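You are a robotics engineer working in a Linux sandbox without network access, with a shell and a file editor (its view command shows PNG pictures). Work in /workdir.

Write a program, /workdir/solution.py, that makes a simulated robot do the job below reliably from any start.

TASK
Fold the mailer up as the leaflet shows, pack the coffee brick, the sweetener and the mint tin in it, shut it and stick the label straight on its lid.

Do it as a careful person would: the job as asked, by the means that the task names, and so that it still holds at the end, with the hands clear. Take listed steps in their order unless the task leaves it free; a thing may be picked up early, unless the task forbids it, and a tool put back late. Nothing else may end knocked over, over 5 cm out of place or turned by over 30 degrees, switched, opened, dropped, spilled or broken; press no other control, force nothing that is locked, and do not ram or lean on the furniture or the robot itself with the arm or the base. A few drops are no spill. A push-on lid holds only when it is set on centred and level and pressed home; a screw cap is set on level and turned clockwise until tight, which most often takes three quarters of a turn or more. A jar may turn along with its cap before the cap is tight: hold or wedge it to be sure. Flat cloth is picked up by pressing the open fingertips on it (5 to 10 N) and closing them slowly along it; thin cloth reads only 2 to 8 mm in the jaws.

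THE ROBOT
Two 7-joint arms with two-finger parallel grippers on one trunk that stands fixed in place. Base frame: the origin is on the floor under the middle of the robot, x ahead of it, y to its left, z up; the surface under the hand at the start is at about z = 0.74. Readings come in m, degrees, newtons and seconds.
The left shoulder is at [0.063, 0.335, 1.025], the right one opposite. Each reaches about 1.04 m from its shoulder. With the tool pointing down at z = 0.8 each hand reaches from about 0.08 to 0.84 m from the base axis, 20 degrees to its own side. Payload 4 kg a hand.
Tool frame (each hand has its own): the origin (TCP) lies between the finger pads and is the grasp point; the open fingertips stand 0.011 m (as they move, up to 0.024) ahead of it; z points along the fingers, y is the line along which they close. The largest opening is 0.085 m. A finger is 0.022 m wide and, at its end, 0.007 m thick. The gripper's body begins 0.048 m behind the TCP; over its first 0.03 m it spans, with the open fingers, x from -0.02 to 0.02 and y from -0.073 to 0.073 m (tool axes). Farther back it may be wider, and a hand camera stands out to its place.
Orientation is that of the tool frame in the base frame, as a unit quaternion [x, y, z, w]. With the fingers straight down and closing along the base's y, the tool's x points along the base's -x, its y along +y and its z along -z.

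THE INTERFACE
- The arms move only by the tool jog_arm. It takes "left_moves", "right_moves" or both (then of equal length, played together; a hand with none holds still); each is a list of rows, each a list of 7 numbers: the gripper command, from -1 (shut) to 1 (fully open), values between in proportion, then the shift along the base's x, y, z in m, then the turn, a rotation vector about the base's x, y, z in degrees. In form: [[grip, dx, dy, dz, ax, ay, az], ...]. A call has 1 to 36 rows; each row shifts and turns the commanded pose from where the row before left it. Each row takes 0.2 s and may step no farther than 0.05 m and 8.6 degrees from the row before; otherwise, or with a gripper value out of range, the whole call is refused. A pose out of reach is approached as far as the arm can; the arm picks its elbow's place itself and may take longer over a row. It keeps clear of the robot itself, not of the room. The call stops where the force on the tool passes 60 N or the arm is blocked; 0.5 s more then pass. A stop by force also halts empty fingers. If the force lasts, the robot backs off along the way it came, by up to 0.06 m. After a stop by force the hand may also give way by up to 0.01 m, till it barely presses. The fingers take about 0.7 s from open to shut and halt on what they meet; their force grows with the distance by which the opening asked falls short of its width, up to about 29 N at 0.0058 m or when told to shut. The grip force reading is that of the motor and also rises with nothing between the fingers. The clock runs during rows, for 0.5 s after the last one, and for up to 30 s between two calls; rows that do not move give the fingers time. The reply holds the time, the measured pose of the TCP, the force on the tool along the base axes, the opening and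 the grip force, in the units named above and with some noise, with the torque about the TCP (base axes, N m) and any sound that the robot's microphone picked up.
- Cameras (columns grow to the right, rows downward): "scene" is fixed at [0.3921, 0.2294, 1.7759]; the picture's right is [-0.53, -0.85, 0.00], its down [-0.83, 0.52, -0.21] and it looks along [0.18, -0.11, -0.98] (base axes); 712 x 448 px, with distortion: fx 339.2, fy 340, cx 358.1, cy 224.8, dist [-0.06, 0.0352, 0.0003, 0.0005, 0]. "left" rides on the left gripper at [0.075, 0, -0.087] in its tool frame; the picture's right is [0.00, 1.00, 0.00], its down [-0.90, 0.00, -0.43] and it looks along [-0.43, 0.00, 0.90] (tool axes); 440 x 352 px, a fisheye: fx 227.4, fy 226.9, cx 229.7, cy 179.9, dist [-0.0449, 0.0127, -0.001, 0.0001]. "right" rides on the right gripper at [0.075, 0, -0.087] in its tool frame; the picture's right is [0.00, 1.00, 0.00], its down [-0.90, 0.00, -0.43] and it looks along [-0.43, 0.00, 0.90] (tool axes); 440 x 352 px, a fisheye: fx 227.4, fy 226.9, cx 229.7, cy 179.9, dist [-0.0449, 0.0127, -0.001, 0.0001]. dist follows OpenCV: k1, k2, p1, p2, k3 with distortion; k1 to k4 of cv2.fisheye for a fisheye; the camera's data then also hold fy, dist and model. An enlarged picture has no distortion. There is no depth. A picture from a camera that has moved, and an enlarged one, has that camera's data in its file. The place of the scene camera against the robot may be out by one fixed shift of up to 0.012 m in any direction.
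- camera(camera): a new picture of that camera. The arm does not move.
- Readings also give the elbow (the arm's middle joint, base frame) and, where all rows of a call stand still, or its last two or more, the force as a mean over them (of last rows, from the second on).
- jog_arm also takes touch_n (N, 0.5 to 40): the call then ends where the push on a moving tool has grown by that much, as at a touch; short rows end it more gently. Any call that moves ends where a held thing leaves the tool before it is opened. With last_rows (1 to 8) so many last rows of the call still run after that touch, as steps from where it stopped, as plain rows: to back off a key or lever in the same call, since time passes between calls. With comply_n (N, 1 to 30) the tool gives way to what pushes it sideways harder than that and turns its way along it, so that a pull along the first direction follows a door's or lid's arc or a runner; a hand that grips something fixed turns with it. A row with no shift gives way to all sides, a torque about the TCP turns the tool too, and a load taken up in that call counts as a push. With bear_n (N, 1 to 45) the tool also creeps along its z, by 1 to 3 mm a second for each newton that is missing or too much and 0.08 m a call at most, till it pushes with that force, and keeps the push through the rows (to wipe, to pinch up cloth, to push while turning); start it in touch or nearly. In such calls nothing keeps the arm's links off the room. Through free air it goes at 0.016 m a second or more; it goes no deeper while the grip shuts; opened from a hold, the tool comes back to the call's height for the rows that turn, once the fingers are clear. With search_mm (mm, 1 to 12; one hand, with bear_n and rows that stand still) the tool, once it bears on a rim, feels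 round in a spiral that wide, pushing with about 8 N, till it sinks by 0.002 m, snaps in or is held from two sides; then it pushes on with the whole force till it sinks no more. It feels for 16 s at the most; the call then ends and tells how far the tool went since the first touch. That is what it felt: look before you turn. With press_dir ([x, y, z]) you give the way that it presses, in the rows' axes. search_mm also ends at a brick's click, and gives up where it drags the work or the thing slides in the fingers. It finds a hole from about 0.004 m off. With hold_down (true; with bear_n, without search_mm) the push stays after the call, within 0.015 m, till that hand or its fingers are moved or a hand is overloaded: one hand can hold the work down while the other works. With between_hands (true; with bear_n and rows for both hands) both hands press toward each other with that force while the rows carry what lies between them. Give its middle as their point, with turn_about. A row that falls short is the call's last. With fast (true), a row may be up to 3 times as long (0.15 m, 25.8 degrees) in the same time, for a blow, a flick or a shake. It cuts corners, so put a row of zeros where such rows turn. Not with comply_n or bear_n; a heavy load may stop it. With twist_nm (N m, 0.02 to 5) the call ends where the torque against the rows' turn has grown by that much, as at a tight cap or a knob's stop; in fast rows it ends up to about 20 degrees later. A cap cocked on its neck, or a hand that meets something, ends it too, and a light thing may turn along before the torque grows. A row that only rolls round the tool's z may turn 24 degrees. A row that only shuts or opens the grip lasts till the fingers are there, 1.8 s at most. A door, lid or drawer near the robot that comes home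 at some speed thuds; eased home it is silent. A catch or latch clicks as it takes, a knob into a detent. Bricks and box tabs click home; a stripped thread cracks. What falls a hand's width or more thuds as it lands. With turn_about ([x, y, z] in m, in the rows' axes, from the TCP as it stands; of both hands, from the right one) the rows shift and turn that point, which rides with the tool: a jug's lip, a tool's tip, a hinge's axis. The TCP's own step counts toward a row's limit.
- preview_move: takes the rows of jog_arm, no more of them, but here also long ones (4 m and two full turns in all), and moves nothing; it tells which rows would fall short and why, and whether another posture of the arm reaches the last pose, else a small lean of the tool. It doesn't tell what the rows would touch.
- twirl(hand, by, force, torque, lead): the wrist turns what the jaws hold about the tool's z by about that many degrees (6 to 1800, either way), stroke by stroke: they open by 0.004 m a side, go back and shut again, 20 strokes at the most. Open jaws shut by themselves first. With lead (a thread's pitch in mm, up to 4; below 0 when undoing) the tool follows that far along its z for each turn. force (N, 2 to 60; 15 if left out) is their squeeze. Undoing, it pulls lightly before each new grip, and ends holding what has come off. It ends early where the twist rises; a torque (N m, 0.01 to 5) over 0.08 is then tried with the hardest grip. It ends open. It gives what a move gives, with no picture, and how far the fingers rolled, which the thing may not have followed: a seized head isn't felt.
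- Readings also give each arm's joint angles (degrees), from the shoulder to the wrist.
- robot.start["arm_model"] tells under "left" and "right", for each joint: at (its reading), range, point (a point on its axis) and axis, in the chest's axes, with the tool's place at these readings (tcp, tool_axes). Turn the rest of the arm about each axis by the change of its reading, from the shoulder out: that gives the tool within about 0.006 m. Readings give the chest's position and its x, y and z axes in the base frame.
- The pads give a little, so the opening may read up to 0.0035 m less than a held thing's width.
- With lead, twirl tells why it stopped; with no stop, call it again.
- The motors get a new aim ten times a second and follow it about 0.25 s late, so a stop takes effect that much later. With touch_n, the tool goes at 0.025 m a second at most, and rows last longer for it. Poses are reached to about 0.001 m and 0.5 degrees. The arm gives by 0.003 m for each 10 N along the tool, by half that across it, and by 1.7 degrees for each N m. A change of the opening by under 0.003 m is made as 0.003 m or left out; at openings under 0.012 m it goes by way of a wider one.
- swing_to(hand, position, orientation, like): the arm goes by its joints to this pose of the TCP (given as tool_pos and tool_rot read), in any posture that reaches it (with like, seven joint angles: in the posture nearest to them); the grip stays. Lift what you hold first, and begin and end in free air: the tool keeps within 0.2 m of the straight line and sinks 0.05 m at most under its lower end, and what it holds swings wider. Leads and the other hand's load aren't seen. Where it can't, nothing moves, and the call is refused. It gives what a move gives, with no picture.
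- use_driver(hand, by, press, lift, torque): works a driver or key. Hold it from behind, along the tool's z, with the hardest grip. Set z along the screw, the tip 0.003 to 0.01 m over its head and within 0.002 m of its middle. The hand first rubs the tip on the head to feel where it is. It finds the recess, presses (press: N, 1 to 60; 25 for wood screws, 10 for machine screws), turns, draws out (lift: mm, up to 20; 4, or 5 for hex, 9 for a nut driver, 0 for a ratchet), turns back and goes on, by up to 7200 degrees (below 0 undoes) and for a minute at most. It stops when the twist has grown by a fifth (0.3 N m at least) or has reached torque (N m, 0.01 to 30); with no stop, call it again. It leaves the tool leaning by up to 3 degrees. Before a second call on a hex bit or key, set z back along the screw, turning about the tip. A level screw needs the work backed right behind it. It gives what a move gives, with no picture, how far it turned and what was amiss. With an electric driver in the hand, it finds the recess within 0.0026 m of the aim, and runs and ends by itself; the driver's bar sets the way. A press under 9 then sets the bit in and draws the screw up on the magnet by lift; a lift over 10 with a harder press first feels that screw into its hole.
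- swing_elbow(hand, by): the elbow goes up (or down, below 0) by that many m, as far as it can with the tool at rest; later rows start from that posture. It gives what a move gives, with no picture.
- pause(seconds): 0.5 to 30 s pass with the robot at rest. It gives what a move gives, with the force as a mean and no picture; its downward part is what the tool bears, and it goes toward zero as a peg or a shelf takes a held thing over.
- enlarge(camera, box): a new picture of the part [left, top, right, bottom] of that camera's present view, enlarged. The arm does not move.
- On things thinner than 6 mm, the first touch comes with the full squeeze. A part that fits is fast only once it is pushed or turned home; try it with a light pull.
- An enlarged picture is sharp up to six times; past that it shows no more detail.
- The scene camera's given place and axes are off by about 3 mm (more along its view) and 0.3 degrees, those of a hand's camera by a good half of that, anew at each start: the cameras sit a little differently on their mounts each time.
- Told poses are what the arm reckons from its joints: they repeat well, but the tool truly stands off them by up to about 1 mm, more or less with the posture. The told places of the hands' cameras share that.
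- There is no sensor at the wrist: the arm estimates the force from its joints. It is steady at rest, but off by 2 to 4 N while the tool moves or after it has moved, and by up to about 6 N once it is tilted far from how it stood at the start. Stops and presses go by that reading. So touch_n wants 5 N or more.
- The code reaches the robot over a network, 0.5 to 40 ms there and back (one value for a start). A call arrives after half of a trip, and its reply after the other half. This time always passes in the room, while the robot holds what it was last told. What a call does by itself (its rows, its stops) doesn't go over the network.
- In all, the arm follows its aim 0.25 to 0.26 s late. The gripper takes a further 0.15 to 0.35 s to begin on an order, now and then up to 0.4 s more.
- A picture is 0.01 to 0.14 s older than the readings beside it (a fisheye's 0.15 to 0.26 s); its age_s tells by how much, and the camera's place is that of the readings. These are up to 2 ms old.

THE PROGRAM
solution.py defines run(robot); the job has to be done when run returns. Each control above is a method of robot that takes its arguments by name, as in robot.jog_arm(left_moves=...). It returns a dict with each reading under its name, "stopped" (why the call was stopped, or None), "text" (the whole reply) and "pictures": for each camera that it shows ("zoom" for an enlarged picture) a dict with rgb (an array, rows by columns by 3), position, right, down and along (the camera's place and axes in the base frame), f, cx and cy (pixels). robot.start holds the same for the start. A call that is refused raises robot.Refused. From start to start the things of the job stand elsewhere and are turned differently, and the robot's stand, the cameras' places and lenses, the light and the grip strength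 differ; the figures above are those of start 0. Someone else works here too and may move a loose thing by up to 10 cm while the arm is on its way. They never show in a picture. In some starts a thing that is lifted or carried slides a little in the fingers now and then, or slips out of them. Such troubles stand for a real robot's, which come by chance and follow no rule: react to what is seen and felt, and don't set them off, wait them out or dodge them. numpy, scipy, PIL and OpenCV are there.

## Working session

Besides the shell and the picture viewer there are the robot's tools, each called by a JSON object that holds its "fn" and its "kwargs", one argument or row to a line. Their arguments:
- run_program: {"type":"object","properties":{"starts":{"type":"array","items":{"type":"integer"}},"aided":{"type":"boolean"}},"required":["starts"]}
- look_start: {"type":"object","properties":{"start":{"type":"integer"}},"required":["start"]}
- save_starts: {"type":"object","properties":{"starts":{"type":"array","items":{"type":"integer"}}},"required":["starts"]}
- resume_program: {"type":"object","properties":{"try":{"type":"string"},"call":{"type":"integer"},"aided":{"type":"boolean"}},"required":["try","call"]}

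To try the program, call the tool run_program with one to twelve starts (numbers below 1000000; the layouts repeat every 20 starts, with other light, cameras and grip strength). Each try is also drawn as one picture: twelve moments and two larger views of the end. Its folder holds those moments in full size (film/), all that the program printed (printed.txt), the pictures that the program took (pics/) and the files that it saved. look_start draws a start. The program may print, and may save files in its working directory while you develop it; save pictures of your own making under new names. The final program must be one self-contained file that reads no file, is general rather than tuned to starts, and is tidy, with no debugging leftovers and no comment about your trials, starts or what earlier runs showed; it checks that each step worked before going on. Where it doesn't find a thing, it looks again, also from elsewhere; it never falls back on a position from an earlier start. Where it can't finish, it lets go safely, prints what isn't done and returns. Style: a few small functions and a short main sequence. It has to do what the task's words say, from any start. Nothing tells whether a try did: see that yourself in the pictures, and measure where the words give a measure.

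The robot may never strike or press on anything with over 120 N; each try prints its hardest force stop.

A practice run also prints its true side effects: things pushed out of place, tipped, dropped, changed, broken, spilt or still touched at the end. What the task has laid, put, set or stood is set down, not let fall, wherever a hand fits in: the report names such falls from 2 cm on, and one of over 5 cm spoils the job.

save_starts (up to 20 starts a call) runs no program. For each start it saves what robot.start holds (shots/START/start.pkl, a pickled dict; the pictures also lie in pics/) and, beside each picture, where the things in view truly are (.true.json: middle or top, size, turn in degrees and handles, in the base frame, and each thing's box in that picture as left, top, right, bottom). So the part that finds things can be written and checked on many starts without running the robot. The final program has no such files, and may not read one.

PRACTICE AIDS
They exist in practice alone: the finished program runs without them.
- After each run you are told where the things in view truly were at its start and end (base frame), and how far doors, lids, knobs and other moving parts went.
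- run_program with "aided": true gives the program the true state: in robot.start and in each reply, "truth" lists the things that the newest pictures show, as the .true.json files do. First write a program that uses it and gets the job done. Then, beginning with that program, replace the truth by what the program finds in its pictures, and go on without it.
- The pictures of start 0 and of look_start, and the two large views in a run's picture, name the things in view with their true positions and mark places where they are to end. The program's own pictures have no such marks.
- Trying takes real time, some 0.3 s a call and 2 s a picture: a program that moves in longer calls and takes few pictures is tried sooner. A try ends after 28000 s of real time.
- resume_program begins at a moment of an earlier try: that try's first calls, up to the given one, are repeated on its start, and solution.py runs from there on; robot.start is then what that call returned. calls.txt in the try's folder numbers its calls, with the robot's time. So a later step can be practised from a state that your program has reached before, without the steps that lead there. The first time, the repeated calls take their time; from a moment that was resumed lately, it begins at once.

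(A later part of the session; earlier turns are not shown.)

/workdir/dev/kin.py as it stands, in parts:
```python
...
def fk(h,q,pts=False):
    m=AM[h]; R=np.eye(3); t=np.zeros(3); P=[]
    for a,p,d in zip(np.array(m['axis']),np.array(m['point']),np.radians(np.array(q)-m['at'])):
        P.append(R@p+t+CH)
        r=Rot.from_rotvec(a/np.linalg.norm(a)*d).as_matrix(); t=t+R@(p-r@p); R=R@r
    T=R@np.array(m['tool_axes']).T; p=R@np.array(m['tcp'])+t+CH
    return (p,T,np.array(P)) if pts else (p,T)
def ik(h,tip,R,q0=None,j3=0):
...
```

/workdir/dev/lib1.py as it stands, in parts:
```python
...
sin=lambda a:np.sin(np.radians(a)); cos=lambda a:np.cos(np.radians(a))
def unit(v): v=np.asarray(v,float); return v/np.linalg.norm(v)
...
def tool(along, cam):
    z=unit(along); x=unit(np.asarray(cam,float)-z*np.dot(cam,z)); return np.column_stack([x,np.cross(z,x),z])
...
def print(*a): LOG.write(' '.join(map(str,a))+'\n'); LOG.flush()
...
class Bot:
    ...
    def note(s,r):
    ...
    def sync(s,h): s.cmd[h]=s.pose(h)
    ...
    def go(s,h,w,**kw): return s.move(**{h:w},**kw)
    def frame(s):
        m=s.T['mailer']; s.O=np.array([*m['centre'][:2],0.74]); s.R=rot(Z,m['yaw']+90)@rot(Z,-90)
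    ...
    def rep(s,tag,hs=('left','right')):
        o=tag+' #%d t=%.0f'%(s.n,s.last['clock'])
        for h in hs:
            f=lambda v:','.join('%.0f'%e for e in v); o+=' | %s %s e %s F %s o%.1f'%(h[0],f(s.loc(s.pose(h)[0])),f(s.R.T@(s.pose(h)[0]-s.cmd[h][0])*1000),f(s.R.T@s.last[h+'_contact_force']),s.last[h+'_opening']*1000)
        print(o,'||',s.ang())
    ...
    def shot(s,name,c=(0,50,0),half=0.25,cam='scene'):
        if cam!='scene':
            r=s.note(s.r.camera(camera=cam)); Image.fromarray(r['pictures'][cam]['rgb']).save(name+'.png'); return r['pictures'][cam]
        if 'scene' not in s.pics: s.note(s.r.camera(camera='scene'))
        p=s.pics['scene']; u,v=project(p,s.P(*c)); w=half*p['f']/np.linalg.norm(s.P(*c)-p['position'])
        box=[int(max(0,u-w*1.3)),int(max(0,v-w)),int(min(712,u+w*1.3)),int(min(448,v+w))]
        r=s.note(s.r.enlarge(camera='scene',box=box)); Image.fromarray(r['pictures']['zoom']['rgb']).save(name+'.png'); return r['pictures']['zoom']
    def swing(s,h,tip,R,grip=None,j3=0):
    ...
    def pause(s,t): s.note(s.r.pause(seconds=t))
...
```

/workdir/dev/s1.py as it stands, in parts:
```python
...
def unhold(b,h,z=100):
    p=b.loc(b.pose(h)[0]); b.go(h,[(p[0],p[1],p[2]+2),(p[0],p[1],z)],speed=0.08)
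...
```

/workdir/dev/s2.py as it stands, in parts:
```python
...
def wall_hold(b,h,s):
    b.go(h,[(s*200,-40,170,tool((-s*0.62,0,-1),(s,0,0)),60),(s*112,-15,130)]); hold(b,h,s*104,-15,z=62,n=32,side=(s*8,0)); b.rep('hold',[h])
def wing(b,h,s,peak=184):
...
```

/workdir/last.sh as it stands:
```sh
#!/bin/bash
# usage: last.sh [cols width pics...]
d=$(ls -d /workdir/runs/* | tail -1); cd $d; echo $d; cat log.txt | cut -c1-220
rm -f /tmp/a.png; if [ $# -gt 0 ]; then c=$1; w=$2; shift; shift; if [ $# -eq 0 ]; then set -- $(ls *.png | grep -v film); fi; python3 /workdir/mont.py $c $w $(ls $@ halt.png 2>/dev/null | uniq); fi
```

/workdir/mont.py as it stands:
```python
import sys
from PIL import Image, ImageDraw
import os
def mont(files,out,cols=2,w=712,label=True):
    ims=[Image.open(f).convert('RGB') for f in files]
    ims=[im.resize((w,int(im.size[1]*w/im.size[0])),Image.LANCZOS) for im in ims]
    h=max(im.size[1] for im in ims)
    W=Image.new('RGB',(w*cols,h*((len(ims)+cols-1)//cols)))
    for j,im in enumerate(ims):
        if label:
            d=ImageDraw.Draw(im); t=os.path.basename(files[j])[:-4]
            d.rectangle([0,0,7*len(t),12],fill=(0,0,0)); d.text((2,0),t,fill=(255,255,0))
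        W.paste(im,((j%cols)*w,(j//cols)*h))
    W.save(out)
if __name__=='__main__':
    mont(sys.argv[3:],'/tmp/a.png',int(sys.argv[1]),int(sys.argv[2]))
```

View /workdir/start0/pics/000_scene.png

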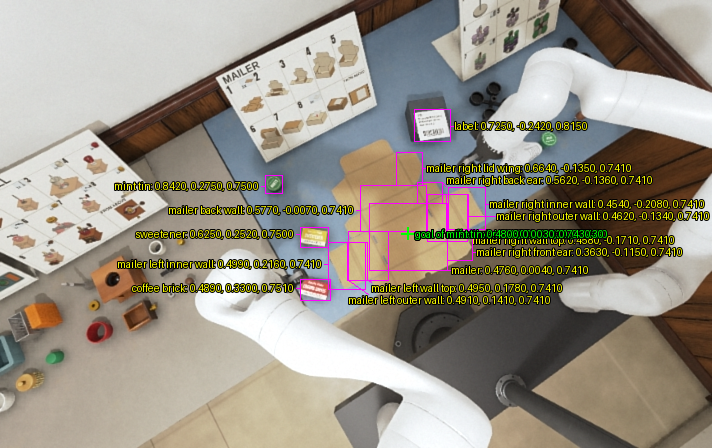

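```bash
cd /workdir && cat > dev/e5.py <<'EOF'
def main(b):
    b.only=('lid','tf','llw','rlw')
    b.note(b.r.camera(camera='scene')); b.frame(); b.rep('t0',[])
    for t in (1,2,4,8,15):
        b.pause(t); b.note(b.r.camera(camera='scene')); b.rep('t',[])
    unhold(b,'left',130); b.sync('left'); b.go('left',(-230,-30,200)); b.go('right',(230,-30,200))
    for t in (1,15):
        b.pause(t); b.note(b.r.camera(camera='scene')); b.rep('t',[])
    print([ (k,v) for k,v in b.T.items() if 'lid' in k or 'tuck' in k or k in('mailer','label')])
    b.shot('end',c=(0,0,80),half=0.15)
EOF
cat dev/lib1.py dev/s1.py dev/s2.py dev/e5.py > solution.py; cat runs/050_start2/printed.txt | tail -20
```

```text
Traceback (most recent call last):
  File "solution.py", line 130, in run
    try: main(Bot(robot))
         ~~~~^^^^^^^^^^^^
  File "solution.py", line 320, in main
    b.swing('right',p+(0,-130,60),tool((0,1,-0.6),Z),60); b.shot('l1',cam='right')
    ~~~~~~~^^^^^^^^^^^^^^^^^^^^^^^^^^^^^^^^^^^^^^^^^^^^^
  File "solution.py", line 118, in swing
    r=s.note(s.r.swing_to(hand=h,position=list(map(float,t)),orientation=list(map(float,Rot.from_matrix(R).as_quat())),like=[float(j1),40,j3,85,0,55,float(j7)]))
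             ~~~~~~~~~~~~^^^^^^^^^^^^^^^^^^^^^^^^^^^^^^^^^^^^^^^^^^^^^^^^^^^^^^^^^^^^^^^^^^^^^^^^^^^^^^^^^^^^^^^^^^^^^^^^^^^^^^^^^^^^^^^^^^^^^^^^^^^^^^^^^^^^^^^
Refused: it found no way there; nothing moved
```

{"fn": "resume_program", "kwargs": {
  "try": "050_start2",
  "call": 351,
  "aided": true
}}

```text
start 2: the program ran to its end; ended at 776 s after 19 calls; force stops 0; side effects: none; picture: runs/051_start2/film.png
truly, at the start (base frame, m): mailer middle [0.445, -0.063, 0.741], turned -80.0 degrees; coffee brick middle [0.381, 0.233, 0.751], turned -73.0 degrees; mailer inside top [0.449, -0.063, 0.743], turned -80.0 degrees; sweetener middle [0.478, 0.256, 0.75], turned 18.0 degrees; mint tin middle [0.58, 0.189, 0.75], turned -108.0 degrees; label middle [0.611, -0.319, 0.815], turned -100.0 degrees; mailer right outer wall middle [0.469, -0.199, 0.741], turned to 0.0 degrees (shut 90.0, open 0.0); mailer right wall top middle [0.476, -0.236, 0.741], turned to 0.0 degrees (shut 90.0, open 0.0); mailer right back ear middle [0.566, -0.174, 0.741], turned to 0.0 degrees (shut 90.0, open 0.0); mailer right inner wall middle [0.483, -0.273, 0.741], turned to 0.0 degrees (shut 90.0, open 0.0); mailer right front ear middle [0.37, -0.209, 0.741], turned to -0.0 degrees (shut 90.0, open 0.0); label feeder middle [0.646, -0.325, 0.777], turned -100.0 degrees; mailer left back ear middle [0.52, 0.082, 0.741], turned to 0.0 degrees (shut 90.0, open 0.0); mailer left inner wall middle [0.407, 0.146, 0.741], turned to 0.0 degrees (shut 90.0, open 0.0); mailer back wall middle [0.544, -0.045, 0.741], turned to -0.0 degrees (shut 90.0, open 0.0); mailer left lid wing middle [0.622, 0.089, 0.741], turned to 0.0 degrees (shut 90.0, open 0.0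)
truly, at the end (base frame, m): mailer middle [0.497, -0.002, 0.741], turned -90.0 degrees; coffee brick middle [0.499, 0.05, 0.754], turned -2.0 degrees; mailer inside top [0.501, -0.002, 0.743], turned -90.0 degrees; sweetener middle [0.502, -0.002, 0.753], turned -5.0 degrees; mint tin middle [0.493, -0.049, 0.753], turned -108.0 degrees; label middle [0.611, -0.319, 0.815], turned -100.0 degrees; mailer right wall top middle [0.497, -0.102, 0.81], turned to 90.4 degrees (shut 90.0, open 0.0); mailer left wall top middle [0.498, 0.098, 0.811], turned to 85.6 degrees (shut 90.0, open 0.0); mailer right lid wing middle [0.492, -0.094, 0.803], turned to 88.8 degrees (shut 90.0, open 0.0); mailer left lid wing middle [0.492, 0.091, 0.803], turned to 88.9 degrees (shut 90.0, open 0.0); mailer right outer wall middle [0.497, -0.106, 0.776], turned to 89.6 degrees (shut 90.0, open 0.0); mailer right front ear middle [0.46, -0.102, 0.775], turned to 89.6 degrees (shut 90.0, open 0.0); mailer right inner wall middle [0.497, -0.098, 0.776], turned to 89.0 degrees (shut 90.0, open 0.0); mailer left outer wall middle [0.498, 0.102, 0.776], turned to 89.6 degrees (shut 90.0, open 0.0); mailer left front ear middle [0.461, 0.098, 0.775], turned to 89.6 degrees (shut 90.0, open 0.0); mailer left inner wall middle [0.498, 0.094, 0.777], turned to 93.8 degrees (shut 90.0, open 0.0)
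truly, parts that move: mailer right outer wall turns from 90 (shut) to 0 (open) degrees: 0 at the start, 0 to 90.4 on the way, 89.6 at the end; mailer right wall top turns from 90 (shut) to 0 (open) degrees: 0 at the start, 0 to 91.2 on the way, 90.4 at the end; mailer right back ear turns from 90 (shut) to 0 (open) degrees: 0 at the start, 0 to 0 on the way, 0 at the end; mailer right inner wall turns from 90 (shut) to 0 (open) degrees: 0 at the start, 0 to 89 on the way, 89 at the end; mailer right front ear turns from 90 (shut) to 0 (open) degrees: -0 at the start, -0 to 89.6 on the way, 89.6 at the end; mailer left back ear turns from 90 (shut) to 0 (open) degrees: 0 at the start, 0 to 0 on the way, 0 at the end; mailer left inner wall turns from 90 (shut) to 0 (open) degrees: 0 at the start, 0 to 93.8 on the way, 93.8 at the end; mailer back wall turns from 90 (shut) to 0 (open) degrees: -0 at the start, -0 to 91.1 on the way, 91 at the end
```

```bash
cd /workdir && d=$(ls -d runs/* | tail -1); cat $d/log.txt | cut -c1-2500; python3 mont.py 1 700 $d/end.png
```

```text
t0 #1 t=720 || [0. 0.] -90.0 0 llw=89 lid=90 rlw=89 tf=91
t #3 t=722 || [0. 0.] -90.0 0 llw=89 lid=89 rlw=89 tf=91
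t #5 t=725 || [0. 0.] -90.0 0 llw=89 lid=74 rlw=89 tf=101
t #7 t=729 || [0. 0.] -90.0 0 llw=89 lid=74 rlw=89 tf=101
t #9 t=738 || [0. 0.] -90.0 0 llw=89 lid=74 rlw=89 tf=101
t #11 t=753 || [ 1. -0.] -90.0 0 llw=89 lid=74 rlw=89 tf=101
t #16 t=761 || [ 1. -0.] -90.0 0 llw=89 lid=74 rlw=89
t #18 t=776 || [ 1. -0.] -90.0 0 llw=89 lid=74 rlw=89
[('mailer', {'name': 'mailer', 'centre': [0.497, -0.002, 0.741], 'size': [0.206, 0.133, 0.003], 'yaw': -90.0, 'tilt': 0, 'foot_top_z': [0.74, 0.743]}), ('label', {'name': 'label', 'centre': [0.611, -0.319, 0.815], 'size': [0.095, 0.095, 0.0], 'yaw': -100.0, 'tilt': 0, 'foot_top_z': [0.814, 0.816]}), ('mailer left lid wing', {'name': 'mailer left lid wing', 'centre': [0.492, 0.091, 0.803], 'handles': [[0.472, 0.091, 0.781]], 'moves': 'turns', 'axis': [-0.96, 0.0, 0.26], 'pivot': [0.502, 0.09, 0.827], 'now': 88.9, 'shut_open': [90.0, 0.0]}), ('mailer lid', {'name': 'mailer lid', 'centre': [0.5, -0.002, 0.828], 'moves': 'turns', 'axis': [0.0, -1.0, 0.0], 'pivot': [0.563, -0.002, 0.81], 'now': 73.8, 'shut_open': [90.0, 0.0]}), ('mailer tuck flap', {'name': 'mailer tuck flap', 'centre': [0.435, -0.002, 0.813], 'handles': [[0.434, -0.002, 0.79]], 'moves': 'turns', 'axis': [0.0, -1.0, 0.0], 'pivot': [0.438, -0.002, 0.845], 'now': 101.4, 'shut_open': [90.0, 0.0]}), ('mailer right lid wing', {'name': 'mailer right lid wing', 'centre': [0.492, -0.094, 0.803], 'handles': [[0.472, -0.095, 0.781]], 'moves': 'turns', 'axis': [0.96, 0.0, -0.26], 'pivot': [0.501, -0.094, 0.827], 'now': 88.8, 'shut_open': [90.0, 0.0]})]
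```

View /tmp/a.png

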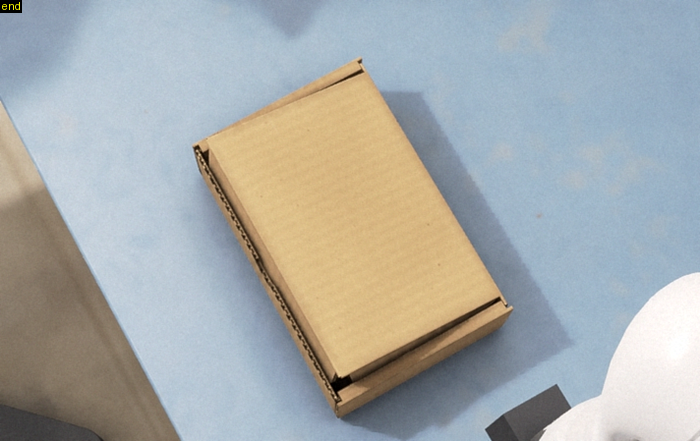

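```bash
cd /workdir && cat > dev/s3.py <<'EOF'
def fold_flap(b,h):
    R=tool((0,0,-1),(1,0,0)); f=lambda y,z,w=60:(0,y+w/2,z-6,R,w)
    b.go(h,[(230,0,290,R,60),(200,120,290),f(85,290),f(80,246)])
    b.go(h,[f(y,z) for y,z in ((58,244),(42,238),(28,222),(20,200),(20,190))],speed=0.06); b.rep('flap',[h])
    b.go(h,[f(18,215),f(18,240),f(18,270),(230,0,270)],speed=0.1); b.shot('flap',c=(0,0,100),half=0.2); b.rep('rest',[h])
def shut_lid(b,h):
    H=np.array([66.5,70.1])
    def clamp(al,psi,r=48,w=82):
        L=np.array([-cos(al),sin(al)]); N=np.array([sin(al),cos(al)]); C=H+129.6*L
        f=180-al+psi; F=C+r*np.array([cos(f),sin(f)])+1.2*np.array([sin(f),-cos(f)])
        q=F-H-1.2*N; u=q@L-np.sqrt(w*w-(q@N)**2); B=H+u*L+1.2*N
        d=unit(B-F); a=np.array([d[1],-d[0]]); c=(F+B)/2+a*12.5
        return (0,c[0],c[1],tool((0,a[0],a[1]),(1,0,0)),w)
    R=tool((0,0,-1),(1,0,0))
    def down(al,u,t):
        B=H+u*np.array([-cos(al),sin(al)])+1.2*np.array([sin(al),cos(al)]); a=np.array([sin(t),-cos(t)]); c=B-42*np.array([cos(t),sin(t)])+12.5*a
        return (0,*c,tool((0,*a),(1,0,0)),84)
    b.go(h,[(230,0,270,R,84),(0,42,270),(0,42,190)])
    for a in ((88,115,-5),(78,115,-15),(70,115,-20),(60,112,-20)): b.go(h,down(*a),speed=0.06); b.rep('lid',[h])
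    for a in ((50,55),(46,70),(40,90),(34,104),(30,109),(26,109),(22,107,38)):
        b.go(h,clamp(*a),speed=0.04); b.rep('clamp',[h])
    for a in ((18,56,0),(12,56,-4),(6,56,-7),(0,56,-10),(-4,56,-10),(-8,56,-10)): b.go(h,down(*a),speed=0.04); b.rep('home',[h])
    b.go(h,(0,-35,110)); b.rep('off',[h])
EOF
cat > dev/e5.py <<'EOF'
def main(b):
    b.only=('lid','tf','llw','rlw')
    b.note(b.r.camera(camera='scene')); b.frame()
    wall_hold(b,'left',-1)
    fold_flap(b,'right')
    b.swing('right',(230,0,200),tool((-1,0,-0.75),Z),0)
    wing(b,'right',1)
    unhold(b,'left',130); b.sync('left'); b.go('left',(-230,-30,200)); b.frame()
    b.swing('right',(200,-40,170),tool((-0.62,0,-1),(1,0,0)),60)
    wall_hold(b,'right',1)
    b.swing('left',(-230,0,200),tool((1,0,-0.75),Z),0)
    wing(b,'left',-1)
    unhold(b,'right',130); b.sync('right'); b.go('right',(230,-30,200)); b.frame()
    b.swing('left',(-200,-40,170),tool((0.62,0,-1),(-1,0,0)),60)
    wall_hold(b,'left',-1)
    shut_lid(b,'right')
    for t in (1,2,4,15):
        b.pause(t); b.note(b.r.camera(camera='scene')); b.rep('t',[])
    unhold(b,'left',130); b.sync('left'); b.go('left',(-230,-30,200)); b.go('right',(230,-30,200))
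    for t in (1,30):
        b.pause(t); b.note(b.r.camera(camera='scene')); b.rep('t',[])
    b.shot('end',c=(0,0,80),half=0.15)
EOF
cat dev/lib1.py dev/s1.py dev/s2.py dev/s3.py dev/e5.py > solution.py
```

```text
(no output)
```

{"fn": "resume_program", "kwargs": {
  "try": "050_start2",
  "call": 294,
  "aided": true
}}

```text
start 2: the program ran to its end; ended at 783 s after 76 calls; force stops 0; side effects: none; picture: runs/052_start2/film.png
truly, at the start (base frame, m): mailer middle [0.445, -0.063, 0.741], turned -80.0 degrees; coffee brick middle [0.381, 0.233, 0.751], turned -73.0 degrees; mailer inside top [0.449, -0.063, 0.743], turned -80.0 degrees; sweetener middle [0.478, 0.256, 0.75], turned 18.0 degrees; mint tin middle [0.58, 0.189, 0.75], turned -108.0 degrees; label middle [0.611, -0.319, 0.815], turned -100.0 degrees; mailer right outer wall middle [0.469, -0.199, 0.741], turned to 0.0 degrees (shut 90.0, open 0.0); mailer right wall top middle [0.476, -0.236, 0.741], turned to 0.0 degrees (shut 90.0, open 0.0); mailer right back ear middle [0.566, -0.174, 0.741], turned to 0.0 degrees (shut 90.0, open 0.0); mailer right inner wall middle [0.483, -0.273, 0.741], turned to 0.0 degrees (shut 90.0, open 0.0); mailer right front ear middle [0.37, -0.209, 0.741], turned to -0.0 degrees (shut 90.0, open 0.0); label feeder middle [0.646, -0.325, 0.777], turned -100.0 degrees; mailer left back ear middle [0.52, 0.082, 0.741], turned to 0.0 degrees (shut 90.0, open 0.0); mailer left inner wall middle [0.407, 0.146, 0.741], turned to 0.0 degrees (shut 90.0, open 0.0); mailer back wall middle [0.544, -0.045, 0.741], turned to -0.0 degrees (shut 90.0, open 0.0); mailer left lid wing middle [0.622, 0.089, 0.741], turned to 0.0 degrees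 (shut 90.0, open 0.0)
truly, at the end (base frame, m): mailer middle [0.498, -0.003, 0.741], turned -89.0 degrees; coffee brick middle [0.499, 0.049, 0.754], turned -2.0 degrees; mailer inside top [0.502, -0.003, 0.743], turned -89.0 degrees; sweetener middle [0.503, -0.003, 0.753], turned -4.0 degrees; mint tin middle [0.494, -0.051, 0.753], turned -108.0 degrees; label middle [0.611, -0.319, 0.815], turned -100.0 degrees; mailer right lid wing middle [0.495, -0.096, 0.829], turned to 88.7 degrees (shut 90.0, open 0.0); mailer right wall top middle [0.499, -0.104, 0.81], turned to 90.5 degrees (shut 90.0, open 0.0); mailer left lid wing middle [0.494, 0.089, 0.829], turned to 88.6 degrees (shut 90.0, open 0.0); mailer left wall top middle [0.497, 0.097, 0.811], turned to 85.7 degrees (shut 90.0, open 0.0); mailer right outer wall middle [0.499, -0.107, 0.776], turned to 89.6 degrees (shut 90.0, open 0.0); mailer right front ear middle [0.462, -0.104, 0.775], turned to 89.6 degrees (shut 90.0, open 0.0); mailer right inner wall middle [0.499, -0.1, 0.776], turned to 88.9 degrees (shut 90.0, open 0.0); mailer tuck flap middle [0.46, -0.004, 0.918], turned to -56.7 degrees (shut 90.0, open 0.0); mailer left outer wall middle [0.497, 0.1, 0.776], turned to 89.6 degrees (shut 90.0, open 0.0); mailer left front ear middle [0.46, 0.096, 0.775], turned to 89.6 degrees (shut 90.0, open 0.0)
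truly, parts that move: mailer right outer wall turns from 90 (shut) to 0 (open) degrees: 0 at the start, 0 to 90.4 on the way, 89.6 at the end; mailer right wall top turns from 90 (shut) to 0 (open) degrees: 0 at the start, 0 to 91.2 on the way, 90.5 at the end; mailer right back ear turns from 90 (shut) to 0 (open) degrees: 0 at the start, 0 to 0 on the way, 0 at the end; mailer right inner wall turns from 90 (shut) to 0 (open) degrees: 0 at the start, 0 to 88.9 on the way, 88.9 at the end; mailer right front ear turns from 90 (shut) to 0 (open) degrees: -0 at the start, -0 to 89.6 on the way, 89.6 at the end; mailer left back ear turns from 90 (shut) to 0 (open) degrees: 0 at the start, 0 to 0 on the way, 0 at the end; mailer left inner wall turns from 90 (shut) to 0 (open) degrees: 0 at the start, 0 to 93.7 on the way, 93.7 at the end; mailer back wall turns from 90 (shut) to 0 (open) degrees: -0 at the start, -0 to 90.8 on the way, 90.8 at the end
```

```bash
cd /workdir && ./last.sh 2 500 flap.png end.png
```

```text
/workdir/runs/052_start2
hold #6 t=593 | l -103,-15,63 e -3,4,16 F -6,-0,33 o64.4 || [0. 0.] -90.0 0 llw=1 lid=-1 rlw=-0 tf=22
flap #8 t=599 | r -1,49,186 e -1,-1,3 F 0,-1,6 o61.2 || [0. 1.] -90.0 0 llw=-2 lid=9 rlw=-0 tf=97
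rest #10 t=604 | r 230,-0,270 e -0,-1,-0 F 0,0,1 o60.4 || [1. 1.] -90.0 0 llw=-1 lid=1 rlw=-0 tf=31
   swing right [-43.2, 41.8, -35.1, 98.9, -32.9, 63.3, 122.4]
wing184 #14 t=624 | r 44,65,130 e -0,-1,0 F 1,-1,1 o0.0 || [ 2. -0.] -90.0 0 llw=-1 lid=-8 rlw=172 tf=30
rest #15 t=628 | r 200,-21,190 e -0,-1,0 F 0,0,2 o0.0 || [ 2. -0.] -90.0 0 llw=-1 lid=-1 rlw=89
   STOP stopped in row 4 (left hand): the held thing left the tool; the commanded pose is now the 
   swing right [-27.0, 27.3, -28.0, 108.4, -25.2, 51.0, -71.7]
hold #25 t=652 | r 103,-15,64 e 4,5,16 F 9,-2,34 o64.8 || [0. 0.] -90.0 0 llw=-1 lid=-1 rlw=89 tf=30
   swing left [-42.8, 41.5, -34.7, 98.7, -32.9, 63.5, 122.2]
wing184 #29 t=670 | l -44,64,130 e 0,-1,0 F -2,-0,-0 o0.0 || [-1.  0.] -90.0 0 llw=172 lid=-9 rlw=89 tf=30
rest #30 t=674 | l -200,-20,190 e -0,0,0 F 0,3,2 o0.0 || [-1.  0.] -90.0 0 llw=89 lid=-1 rlw=89 tf=30
   STOP stopped in row 4 (right hand): the held thing left the tool; the commanded pose is now the
   swing left [-25.9, 26.7, -26.6, 108.7, -26.1, 51.1, -70.9]
hold #40 t=698 | l -102,-15,64 e -3,4,15 F -7,0,33 o64.8 || [0. 0.] -90.0 0 llw=89 lid=-1 rlw=89 tf=30
lid #42 t=704 | r -1,23,183 e -1,2,7 F 1,1,10 o85.2 || [0. 0.] -90.0 0 llw=89 lid=2 rlw=89 tf=30
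lid #43 t=704 | r -1,2,189 e -1,2,8 F 1,1,12 o85.2 || [0. 0.] -90.0 0 llw=89 lid=10 rlw=89 tf=10
lid #44 t=706 | r -1,-14,189 e -1,1,8 F 1,1,14 o85.2 || [0. 0.] -90.0 0 llw=89 lid=17 rlw=89 tf=-4
lid #45 t=706 | r -1,-32,174 e -1,-0,4 F -0,-0,6 o84.8 || [0. 0.] -90.0 0 llw=89 lid=34 rlw=89 tf=-38
clamp #46 t=708 | r -1,-31,142 e -1,-0,2 F -0,1,4 o84.8 || [0. 0.] -90.0 0 llw=89 lid=50 rlw=89 tf=-81
clamp #47 t=709 | r -1,-31,125 e -1,-1,0 F -0,-0,4 o84.8 || [0. 0.] -90.0 0 llw=89 lid=57 rlw=89 tf=-88
clamp #48 t=710 | r -1,-25,103 e -1,-1,0 F -1,-1,4 o84.8 || [0. 0.] -90.0 0 llw=89 lid=66 rlw=89 tf=-102
clamp #49 t=711 | r -0,-17,87 e -1,-0,0 F -0,-0,2 o84.8 || [0. 0.] -90.0 0 llw=89 lid=71 rlw=89 tf=-113
clamp #50 t=712 | r -1,-15,80 e -1,-1,1 F 1,-1,3 o84.8 || [0. 0.] -90.0 0 llw=89 lid=74 rlw=89 tf=-118
clamp #51 t=713 | r -0,-16,74 e -0,-2,0 F 0,-4,4 o82.8 || [0. 0.] -90.0 0 llw=89 lid=79 rlw=89 tf=-117
clamp #52 t=714 | r -0,-18,73 e -0,-1,1 F 2,-4,3 o82.4 || [0. 0.] -90.0 0 llw=89 lid=78 rlw=89 tf=-119
home #53 t=715 | r -0,-28,77 e -0,0,1 F 0,-1,2 o82.0 || [0. 0.] -90.0 0 llw=89 lid=78 rlw=89 tf=-114
home #54 t=715 | r -0,-31,74 e -0,-0,0 F 1,-0,2 o82.0 || [0. 0.] -90.0 0 llw=89 lid=79 rlw=89 tf=-117
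home #55 t=716 | r -1,-33,72 e -1,-1,2 F 0,-1,4 o82.8 || [0. 0.] -90.0 0 llw=89 lid=83 rlw=89 tf=-95
home #56 t=717 | r -1,-33,68 e -1,-0,2 F 0,-2,5 o82.8 || [0. 0.] -90.0 0 llw=89 lid=89 rlw=89 tf=-94
home #57 t=718 | r -1,-32,67 e -1,1,4 F 1,-0,10 o84.0 || [0. 0.] -90.0 0 llw=89 lid=90 rlw=89 tf=-95
home #58 t=718 | r -1,-30,64 e -1,3,6 F 2,2,11 o84.8 || [0. 0.] -90.0 0 llw=89 lid=90 rlw=89 tf=-99
off #59 t=719 | r -0,-35,110 e -0,-0,0 F 2,0,1 o82.4 || [0. 0.] -90.0 0 llw=89 lid=68 rlw=89 tf=-68
t #61 t=721 || [0. 0.] -90.0 0 llw=89 lid=68 rlw=89 tf=-68
t #63 t=723 || [0. 0.] -90.0 0 llw=89 lid=68 rlw=89 tf=-68
t #65 t=728 || [ 1. -0.] -90.0 0 llw=89 lid=68 rlw=89 tf=-68
t #67 t=743 || [ 1. -0.] -90.0 0 llw=89 lid=68 rlw=89 tf=-68
   STOP stopped in row 4 (left hand): the held thing left the tool; the commanded pose is now the 
t #73 t=752 || [3. 1.] -89.0 0 llw=89 rlw=89 tf=-57
t #75 t=782 || [3. 1.] -89.0 0 llw=89 rlw=89 tf=-57
```

```bash
cd /workdir && python3 - <<'EOF'
s=open('dev/s3.py').read()
s=s.replace("(20,200),(20,190))]","(20,200),(20,178),(24,166))]").replace("[f(18,215),f(18,240),f(18,270),(230,0,270)]","[f(18,185),f(18,215),f(18,240),f(18,270),(230,0,270)]")
s=s.replace("(0,42,190)])","(0,42,200)])").replace("((88,115,-5),(78,115,-15),(70,115,-20),(60,112,-20))","((88,122,0),(78,120,-3),(70,118,-10),(60,112,-18))")
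open('dev/s3.py','w').write(s)
EOF
cat dev/lib1.py dev/s1.py dev/s2.py dev/s3.py dev/e5.py > solution.py
```

```text
(no output)
```

{"fn": "resume_program", "kwargs": {
  "try": "050_start2",
  "call": 294,
  "aided": true
}}

```text
start 2: the program ran to its end; ended at 783 s after 76 calls; force stops 0; side effects: none; picture: runs/053_start2/film.png
truly, at the start (base frame, m): mailer middle [0.445, -0.063, 0.741], turned -80.0 degrees; coffee brick middle [0.381, 0.233, 0.751], turned -73.0 degrees; mailer inside top [0.449, -0.063, 0.743], turned -80.0 degrees; sweetener middle [0.478, 0.256, 0.75], turned 18.0 degrees; mint tin middle [0.58, 0.189, 0.75], turned -108.0 degrees; label middle [0.611, -0.319, 0.815], turned -100.0 degrees; mailer right outer wall middle [0.469, -0.199, 0.741], turned to 0.0 degrees (shut 90.0, open 0.0); mailer right wall top middle [0.476, -0.236, 0.741], turned to 0.0 degrees (shut 90.0, open 0.0); mailer right back ear middle [0.566, -0.174, 0.741], turned to 0.0 degrees (shut 90.0, open 0.0); mailer right inner wall middle [0.483, -0.273, 0.741], turned to 0.0 degrees (shut 90.0, open 0.0); mailer right front ear middle [0.37, -0.209, 0.741], turned to -0.0 degrees (shut 90.0, open 0.0); label feeder middle [0.646, -0.325, 0.777], turned -100.0 degrees; mailer left back ear middle [0.52, 0.082, 0.741], turned to 0.0 degrees (shut 90.0, open 0.0); mailer left inner wall middle [0.407, 0.146, 0.741], turned to 0.0 degrees (shut 90.0, open 0.0); mailer back wall middle [0.544, -0.045, 0.741], turned to -0.0 degrees (shut 90.0, open 0.0); mailer left lid wing middle [0.622, 0.089, 0.741], turned to 0.0 degrees (shut 90.0, open 0.0)
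truly, at the end (base frame, m): mailer middle [0.496, -0.001, 0.741], turned -90.0 degrees; coffee brick middle [0.498, 0.051, 0.754], turned -2.0 degrees; mailer inside top [0.5, -0.001, 0.743], turned -90.0 degrees; sweetener middle [0.502, -0.001, 0.753], turned -4.0 degrees; mint tin middle [0.492, -0.049, 0.753], turned -108.0 degrees; label middle [0.611, -0.319, 0.815], turned -100.0 degrees; mailer right wall top middle [0.496, -0.101, 0.811], turned to 90.4 degrees (shut 90.0, open 0.0); mailer left wall top middle [0.496, 0.099, 0.811], turned to 85.7 degrees (shut 90.0, open 0.0); mailer right outer wall middle [0.496, -0.105, 0.776], turned to 89.6 degrees (shut 90.0, open 0.0); mailer right front ear middle [0.46, -0.101, 0.775], turned to 89.6 degrees (shut 90.0, open 0.0); mailer right lid wing middle [0.497, -0.093, 0.782], turned to 89.2 degrees (shut 90.0, open 0.0); mailer right inner wall middle [0.496, -0.097, 0.776], turned to 89.1 degrees (shut 90.0, open 0.0); mailer left outer wall middle [0.496, 0.103, 0.776], turned to 89.6 degrees (shut 90.0, open 0.0); mailer left front ear middle [0.46, 0.099, 0.775], turned to 89.7 degrees (shut 90.0, open 0.0); mailer left lid wing middle [0.497, 0.091, 0.782], turned to 89.2 degrees (shut 90.0, open 0.0); mailer left inner wall middle [0.496, 0.095, 0.777], turned to 93.7 degrees (shut 90.0, open 0.0)
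truly, parts that move: mailer right outer wall turns from 90 (shut) to 0 (open) degrees: 0 at the start, 0 to 90.4 on the way, 89.6 at the end; mailer right wall top turns from 90 (shut) to 0 (open) degrees: 0 at the start, 0 to 91.1 on the way, 90.4 at the end; mailer right back ear turns from 90 (shut) to 0 (open) degrees: 0 at the start, 0 to 0 on the way, 0 at the end; mailer right inner wall turns from 90 (shut) to 0 (open) degrees: 0 at the start, 0 to 89.1 on the way, 89.1 at the end; mailer right front ear turns from 90 (shut) to 0 (open) degrees: -0 at the start, -0 to 89.6 on the way, 89.6 at the end; mailer left back ear turns from 90 (shut) to 0 (open) degrees: 0 at the start, 0 to 0 on the way, 0 at the end; mailer left inner wall turns from 90 (shut) to 0 (open) degrees: 0 at the start, 0 to 93.7 on the way, 93.7 at the end; mailer back wall turns from 90 (shut) to 0 (open) degrees: -0 at the start, -0 to 91.1 on the way, 91.1 at the end
```

```bash
cd /workdir && ./last.sh 2 500 flap.png end.png | grep -v "swing\|hold\|STOP"
```

```text
/workdir/runs/053_start2
flap #8 t=600 | r -1,53,161 e -1,-1,1 F 0,-1,4 o61.2 || [0. 1.] -90.0 0 llw=-1 lid=6 rlw=-0 tf=133
rest #10 t=604 | r 230,-1,270 e 0,-1,-0 F 0,-1,1 o60.4 || [1. 1.] -90.0 0 llw=-1 lid=1 rlw=-0 tf=67
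wing184 #14 t=626 | r 45,65,131 e 1,-1,1 F 2,-2,0 o0.0 || [ 2. -0.] -91.0 0 llw=-1 lid=-8 rlw=172 tf=67
rest #15 t=630 | r 200,-20,190 e -0,-0,0 F -1,1,1 o0.0 || [ 2. -0.] -90.0 0 llw=-1 lid=-1 rlw=89 tf=67
wing184 #29 t=672 | l -45,65,130 e -0,-1,-0 F -1,-1,-0 o0.0 || [-1. -1.] -90.0 0 llw=172 lid=-9 rlw=89 tf=66
rest #30 t=676 | l -200,-20,190 e 0,-0,0 F 1,2,1 o0.0 || [-2. -1.] -90.0 0 llw=89 lid=-1 rlw=89 tf=66
lid #42 t=704 | r -0,22,180 e -0,0,0 F 0,1,-0 o84.0 || [0. 0.] -90.0 0 llw=89 lid=4 rlw=89 tf=66
lid #43 t=705 | r -1,0,178 e -1,0,0 F -0,2,0 o84.0 || [0. 0.] -90.0 0 llw=89 lid=11 rlw=89 tf=66
lid #44 t=706 | r -1,-16,178 e -1,1,1 F -0,2,2 o84.4 || [0. 0.] -90.0 0 llw=89 lid=18 rlw=89 tf=66
lid #45 t=707 | r -0,-32,170 e -0,0,1 F -1,2,2 o84.4 || [0. 0.] -90.0 0 llw=89 lid=28 rlw=89 tf=66
clamp #46 t=708 | r -0,-30,141 e -0,0,1 F -0,1,4 o84.4 || [0. 0.] -90.0 0 llw=89 lid=38 rlw=89 tf=66
clamp #47 t=710 | r -0,-30,126 e -0,0,1 F 0,-0,3 o82.4 || [0. 0.] -90.0 0 llw=89 lid=42 rlw=89 tf=72
clamp #48 t=711 | r -1,-25,104 e -1,-0,1 F -0,-1,2 o82.4 || [0. 0.] -90.0 0 llw=89 lid=49 rlw=89 tf=90
clamp #49 t=712 | r -0,-18,89 e -0,-1,2 F -0,-2,5 o83.6 || [ 1. -0.] -90.0 0 llw=89 lid=54 rlw=89 tf=103
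clamp #50 t=713 | r -0,-15,82 e -0,-1,3 F 1,-2,5 o84.0 || [ 1. -0.] -90.0 0 llw=89 lid=58 rlw=89 tf=108
clamp #51 t=714 | r -0,-15,76 e -0,-0,2 F 1,-2,5 o84.0 || [ 1. -0.] -90.0 0 llw=89 lid=62 rlw=89 tf=109
clamp #52 t=715 | r -0,-15,76 e -0,1,4 F 2,-1,6 o85.2 || [ 1. -0.] -90.0 0 llw=89 lid=62 rlw=89 tf=109
home #53 t=716 | r 0,-26,79 e 0,3,3 F 0,2,4 o85.2 || [ 1. -0.] -90.0 0 llw=89 lid=66 rlw=89 tf=104
home #54 t=716 | r -0,-29,75 e -0,2,2 F 1,0,4 o85.2 || [ 1. -0.] -90.0 0 llw=89 lid=74 rlw=89 tf=102
home #55 t=717 | r -0,-31,72 e -0,1,2 F 0,2,5 o85.2 || [ 1. -0.] -90.0 0 llw=89 lid=81 rlw=89 tf=98
home #56 t=718 | r -0,-31,69 e -0,2,3 F -0,2,7 o85.6 || [ 1. -0.] -90.0 0 llw=89 lid=86 rlw=89 tf=94
home #57 t=718 | r -0,-31,64 e -0,2,2 F 0,1,5 o85.6 || [ 1. -0.] -90.0 0 llw=89 lid=91 rlw=89 tf=89
home #58 t=719 | r -0,-29,62 e -0,4,4 F 2,2,8 o86.4 || [ 1. -0.] -90.0 0 llw=89 lid=91 rlw=89 tf=89
off #59 t=720 | r -0,-35,110 e -0,-0,-0 F -0,-0,0 o85.2 || [ 1. -0.] -90.0 0 llw=89 lid=91 rlw=89 tf=89
t #61 t=722 || [ 1. -0.] -90.0 0 llw=89 lid=91 rlw=89 tf=89
t #63 t=724 || [ 1. -0.] -90.0 0 llw=89 lid=91 rlw=89 tf=89
t #65 t=729 || [1. 1.] -90.0 0 llw=89 lid=91 rlw=89 tf=89
t #67 t=744 || [2. 1.] -90.0 0 llw=89 lid=91 rlw=89 tf=89
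t #73 t=752 || [ 2. -0.] -90.0 0 llw=89 lid=91 rlw=89
t #75 t=783 || [ 2. -0.] -90.0 0 llw=89 lid=91 rlw=89
```

```bash
cd /workdir && python3 mont.py 2 600 runs/050_start2/label.png runs/053_start2/end.png; cat dev/kin.py; python3 - <<'EOF'
import json
for i in range(20):
    t=json.load(open(f'shots/{i}/pics/000_scene.true.json')); t=t if isinstance(t,list) else t['things']
    T={x['name']:x for x in t}
    for f in ('left','right'):
        u=json.load(open(f'shots/{i}/pics/000_{f}.true.json')); u=u if isinstance(u,list) else u['things']
        for x in u: T.setdefault(x['name'],x)
    g=lambda n:('%.3f,%.3f,%4.0f'%(*T[n]['centre'][:2],T[n]['yaw']) if n in T else '-')
    print(i,'M',g('mailer'),'| L',g('label'),'| F',g('label feeder'),'| C',g('coffee brick'),'| S',g('sweetener'),'| T',g('mint tin'))
EOF
```

```text
import numpy as np,pickle
from scipy.spatial.transform import Rotation as Rot
from scipy.optimize import least_squares
D=pickle.load(open('/workdir/shots/0/start.pkl','rb')); AM=D['arm_model']; CH=np.array([0,0,1.025])
def fk(h,q,pts=False):
    m=AM[h]; R=np.eye(3); t=np.zeros(3); P=[]
    for a,p,d in zip(np.array(m['axis']),np.array(m['point']),np.radians(np.array(q)-m['at'])):
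        P.append(R@p+t+CH)
        r=Rot.from_rotvec(a/np.linalg.norm(a)*d).as_matrix(); t=t+R@(p-r@p); R=R@r
    T=R@np.array(m['tool_axes']).T; p=R@np.array(m['tcp'])+t+CH
    return (p,T,np.array(P)) if pts else (p,T)
def ik(h,tip,R,q0=None,j3=0):
    lim=np.array(AM[h]['range']); t=tip-R[:,2]*0.0235; w=t-R[:,2]*0.31; sg=1 if h=='right' else -1
    best=None
    for j7 in ((0,120,-120) if q0 is None else (None,)):
        q=np.array([np.degrees(np.arctan2(sg*w[1]+0.335,w[0]-0.06)),40,j3,85,0,55,j7],float) if q0 is None else np.clip(q0,lim[:,0]+1e-3,lim[:,1]-1e-3)
        def f(x):
            p,T=fk(h,x); return np.r_[(p-t)*1000,Rot.from_matrix(T@R.T).as_rotvec()*300,(x[2]-q[2])*0.01]
        s=least_squares(f,q,bounds=(lim[:,0],lim[:,1])); e=np.linalg.norm(s.fun[:6])
        if best is None or e<best[1]-0.05: best=(s.x,e)
    return best
def tool(along,cam):
    z=np.array(along,float); z/=np.linalg.norm(z); x=np.array(cam,float)-z*np.dot(cam,z); x/=np.linalg.norm(x); return np.column_stack([x,np.cross(z,x),z])
RM=Rot.from_euler('z',-90,degrees=True).as_matrix()
def chk(h,c,p,along,cam):
    q,e=ik(h,np.array([c[0],c[1],0.74])+RM@np.array(p)/1000,RM@tool(along,cam)); print(h[0],c,p,along,cam,np.round(q).astype(int),'err %.1f'%e)
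if __name__=='__main__':
    print(fk('right',AM['right']['at'])[0],fk('left',AM['left']['at'])[0])
    for xc in (0.40,0.42,0.44,0.46):
        for l in (0,0.36,0.7,1):
            chk('right',(xc,0),(45,346,0),(-l,0,-1),(0,1,0))
0 M 0.476,0.004, -96 | L 0.725,-0.242,-113 | F - | C 0.489,0.330,-136 | S 0.625,0.252,-131 | T 0.842,0.275, -68
1 M 0.514,0.110,-106 | L 0.672,-0.302, -76 | F - | C 0.446,0.427, -35 | S 0.729,0.345,-164 | T 0.746,0.262, 165
2 M 0.445,-0.063, -80 | L 0.611,-0.319,-100 | F 0.646,-0.325,-100 | C 0.381,0.233, -73 | S 0.478,0.256,  18 | T 0.580,0.189,-108
3 M 0.381,0.104,-130 | L 0.481,-0.273, -75 | F - | C 0.311,0.345, 108 | S 0.412,0.373, -45 | T 0.686,0.294, -86
4 M 0.690,0.043,  96 | L 0.537,-0.317, -98 | F 0.572,-0.322, -98 | C 0.426,0.239, -91 | S 0.532,0.262,-139 | T 0.791,0.345, 158
5 M 0.403,0.038, -93 | L 0.489,-0.303, -69 | F 0.522,-0.291, -69 | C 0.560,0.287,-100 | S 0.299,0.313,  70 | T 0.685,0.244, 115
6 M 0.575,0.086, -95 | L 0.677,-0.259,-128 | F - | C 0.444,0.364, -23 | S 0.741,0.302,-155 | T 0.841,0.356,  -6
7 M 0.430,0.059,-118 | L 0.606,-0.358, -65 | F - | C 0.428,0.335,  -3 | S 0.671,0.260, 130 | T 0.305,0.292,-102
8 M 0.387,-0.024, -74 | L 0.471,-0.395, -66 | F - | C 0.286,0.326,   3 | S 0.560,0.247,  91 | T 0.665,0.208,  42
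9 M 0.504,-0.138,  14 | L 0.649,-0.330,-128 | F - | C 0.359,0.243,  22 | S 0.535,0.238, 179 | T 0.664,0.228,  -2
10 M 0.392,-0.036,-110 | L 0.574,-0.349, -76 | F 0.608,-0.340, -76 | C 0.385,0.290,  59 | S 0.285,0.239,-110 | T 0.595,0.134,-101
11 M 0.423,-0.017,-101 | L 0.380,-0.428, -95 | F - | C 0.761,0.093, 120 | S 0.578,0.277, 146 | T 0.627,0.154, -29
12 M 0.539,0.102, -83 | L 0.710,-0.226, -93 | F - | C 0.475,0.422, 156 | S 0.728,0.353,-139 | T 0.823,0.344, -29
13 M 0.376,0.137,-121 | L 0.518,-0.302, -65 | F - | C 0.300,0.373, -34 | S 0.622,0.334,  10 | T 0.608,0.255, -82
14 M 0.535,-0.013, -98 | L 0.656,-0.392, -70 | F - | C 0.692,0.211, 171 | S 0.598,0.309, -71 | T 0.791,0.166, -62
15 M 0.439,-0.030, -61 | L 0.602,-0.323, -76 | F - | C 0.716,0.275, -49 | S 0.412,0.333,  53 | T 0.607,0.308, -19
16 M 0.464,0.007, -60 | L 0.605,-0.298, -92 | F - | C 0.390,0.365, -96 | S 0.755,0.311, -25 | T 0.549,0.313,-108
17 M 0.586,0.100, -94 | L 0.488,-0.298, -86 | F 0.524,-0.295, -86 | C 0.427,0.331,  68 | S 0.530,0.426,-144 | T 0.754,0.308, -78
18 M 0.441,-0.119, -77 | L 0.506,-0.435, -91 | F - | C 0.401,0.195,-144 | S 0.546,0.201,  81 | T 0.795,0.146, -99
19 M 0.343,-0.124, -95 | L 0.447,-0.452, -77 | F 0.482,-0.444, -77 | C 0.522,0.119, -60 | S 0.657,0.214, 158 | T 0.663,0.088, -65
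```

View /tmp/a.png

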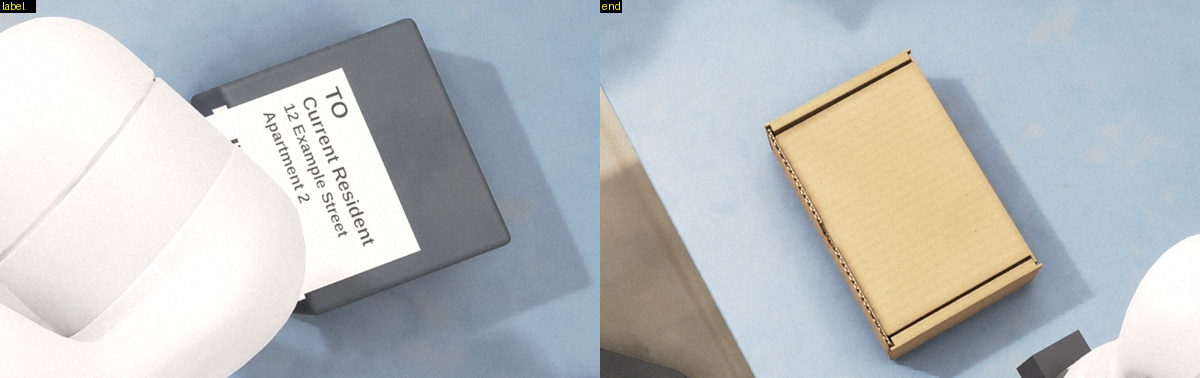

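```bash
cd /workdir && cat > /tmp/k.py <<'EOF'
import sys; sys.path.insert(0,'dev')
from kin import *
import json
print(AM['right']['range'])
s_,c_=lambda a:np.sin(np.radians(a)),lambda a:np.cos(np.radians(a))
def LR(beta,a):
    f=np.array([0,c_(beta),-s_(beta)]); u=np.array([1.,0,0])
    z=c_(a)*f+s_(a)*u; x=(c_(a)*u-s_(a)*f)*np.sign(a); return tool(z,x)
for beta,a in ((45,-50),(40,-40)):
  print(beta,a,LR(beta,a)[:,2].round(2),LR(beta,a)[:,0].round(2))
  L=[(0.38,-0.428,-95),(0.447,-0.452,-77),(0.481,-0.273,-75),(0.537,-0.317,-98),(0.611,-0.319,-100),(0.649,-0.33,-128),(0.725,-0.242,-113),(0.656,-0.392,-70),(0.5,0,-90),(0.55,0,-90),(0.6,0,-90)]
  for x,y,yaw in L:
    R=Rot.from_euler('z',yaw,degrees=True).as_matrix()
    best=None
    tip=np.array([x,y,0.815])+R@np.array([0,-0.04,0])
    out=[]
    for q0 in ([40,50,0,120,-60,60,0],[40,50,0,120,60,-60,0],[10,60,40,120,-90,60,0],[40,50,-30,120,-60,60,90]):
        q,e=ik('right',tip,R@LR(beta,a),q0=np.array(q0,float)); out.append((e,q))
    e,q=min(out,key=lambda t:round(t[0],1))
    print(x,y,yaw,q.round().astype(int),'%.1f'%e, fk('right',q,True)[2][3].round(2))
EOF
python3 /tmp/k.py
```

```text
[[-175.0, 175.0], [-126.0, 126.0], [-175.0, 175.0], [2.0, 145.0], [-175.0, 175.0], [-117.0, 117.0], [-175.0, 175.0]]
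45 -50 [-0.77  0.45 -0.45] [-0.64 -0.54  0.54]
0.38 -0.428 -95 [  63 -126   70  126   62   83   98] 0.0 [-0.09 -0.64  0.78]
0.447 -0.452 -77 [-87  72 -51  96  -4  63 175] 0.0 [ 0.07 -0.73  1.16]
0.481 -0.273 -75 [-74  71 -54 117 -13  34 175] 0.0 [ 0.16 -0.71  1.16]
0.537 -0.317 -98 [-40  53   0 128  91 -63  53] 0.0 [ 0.31 -0.55  1.28]
0.611 -0.319 -100 [-33  53   0 119  87 -62  44] 0.0 [ 0.34 -0.52  1.28]
0.649 -0.33 -128 [-17  53   0 135  36 -69  58] 0.0 [ 0.38 -0.43  1.28]
0.725 -0.242 -113 [-11  53   0 116  52 -56  43] 0.0 [ 0.39 -0.4   1.28]
0.656 -0.392 -70 [-36  69   0  64 126 -89  11] 0.0 [ 0.37 -0.57  1.18]
0.5 0 -90 [ 16  54   0 141  39 -74  63] 0.0 [ 0.39 -0.24  1.27]
0.55 0 -90 [ 14  53   0 132  44 -66  56] 0.0 [ 0.39 -0.26  1.28]
0.6 0 -90 [ 12  53   0 123  49 -60  49] 0.0 [ 0.39 -0.27  1.28]
40 -40 [-0.64  0.59 -0.49] [-0.77 -0.49  0.41]
0.38 -0.428 -95 [  57 -126   71  136   70   77   94] 0.0 [-0.12 -0.62  0.78]
0.447 -0.452 -77 [  83 -126   57  110   66   94  110] 0.0 [ 0.02 -0.67  0.78]
0.481 -0.273 -75 [-80  73 -59 128  -9  16 175] 0.0 [ 0.12 -0.73  1.15]
0.537 -0.317 -98 [-38  51   0 139  72 -63  73] 0.0 [ 0.32 -0.54  1.29]
0.611 -0.319 -100 [-30  50   0 130  67 -60  62] 0.0 [ 0.34 -0.49  1.29]
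0.649 -0.33 -128 [ -5  51   0 139  14 -70  64] 0.0 [ 0.39 -0.37  1.29]
0.725 -0.242 -113 [ -3  51   0 122  30 -54  58] 0.0 [ 0.39 -0.35  1.29]
0.656 -0.392 -70 [-38  61   0  80 120 -76  24] 0.0 [ 0.35 -0.56  1.23]
0.5 0 -90 [ 11  57 -25 145   9 -74  89] 0.0 [ 0.41 -0.27  1.25]
0.55 0 -90 [ 24  51   0 138  22 -68  65] 0.0 [ 0.36 -0.2   1.29]
0.6 0 -90 [ 21  50   0 129  27 -60  61] 0.0 [ 0.37 -0.22  1.29]
```

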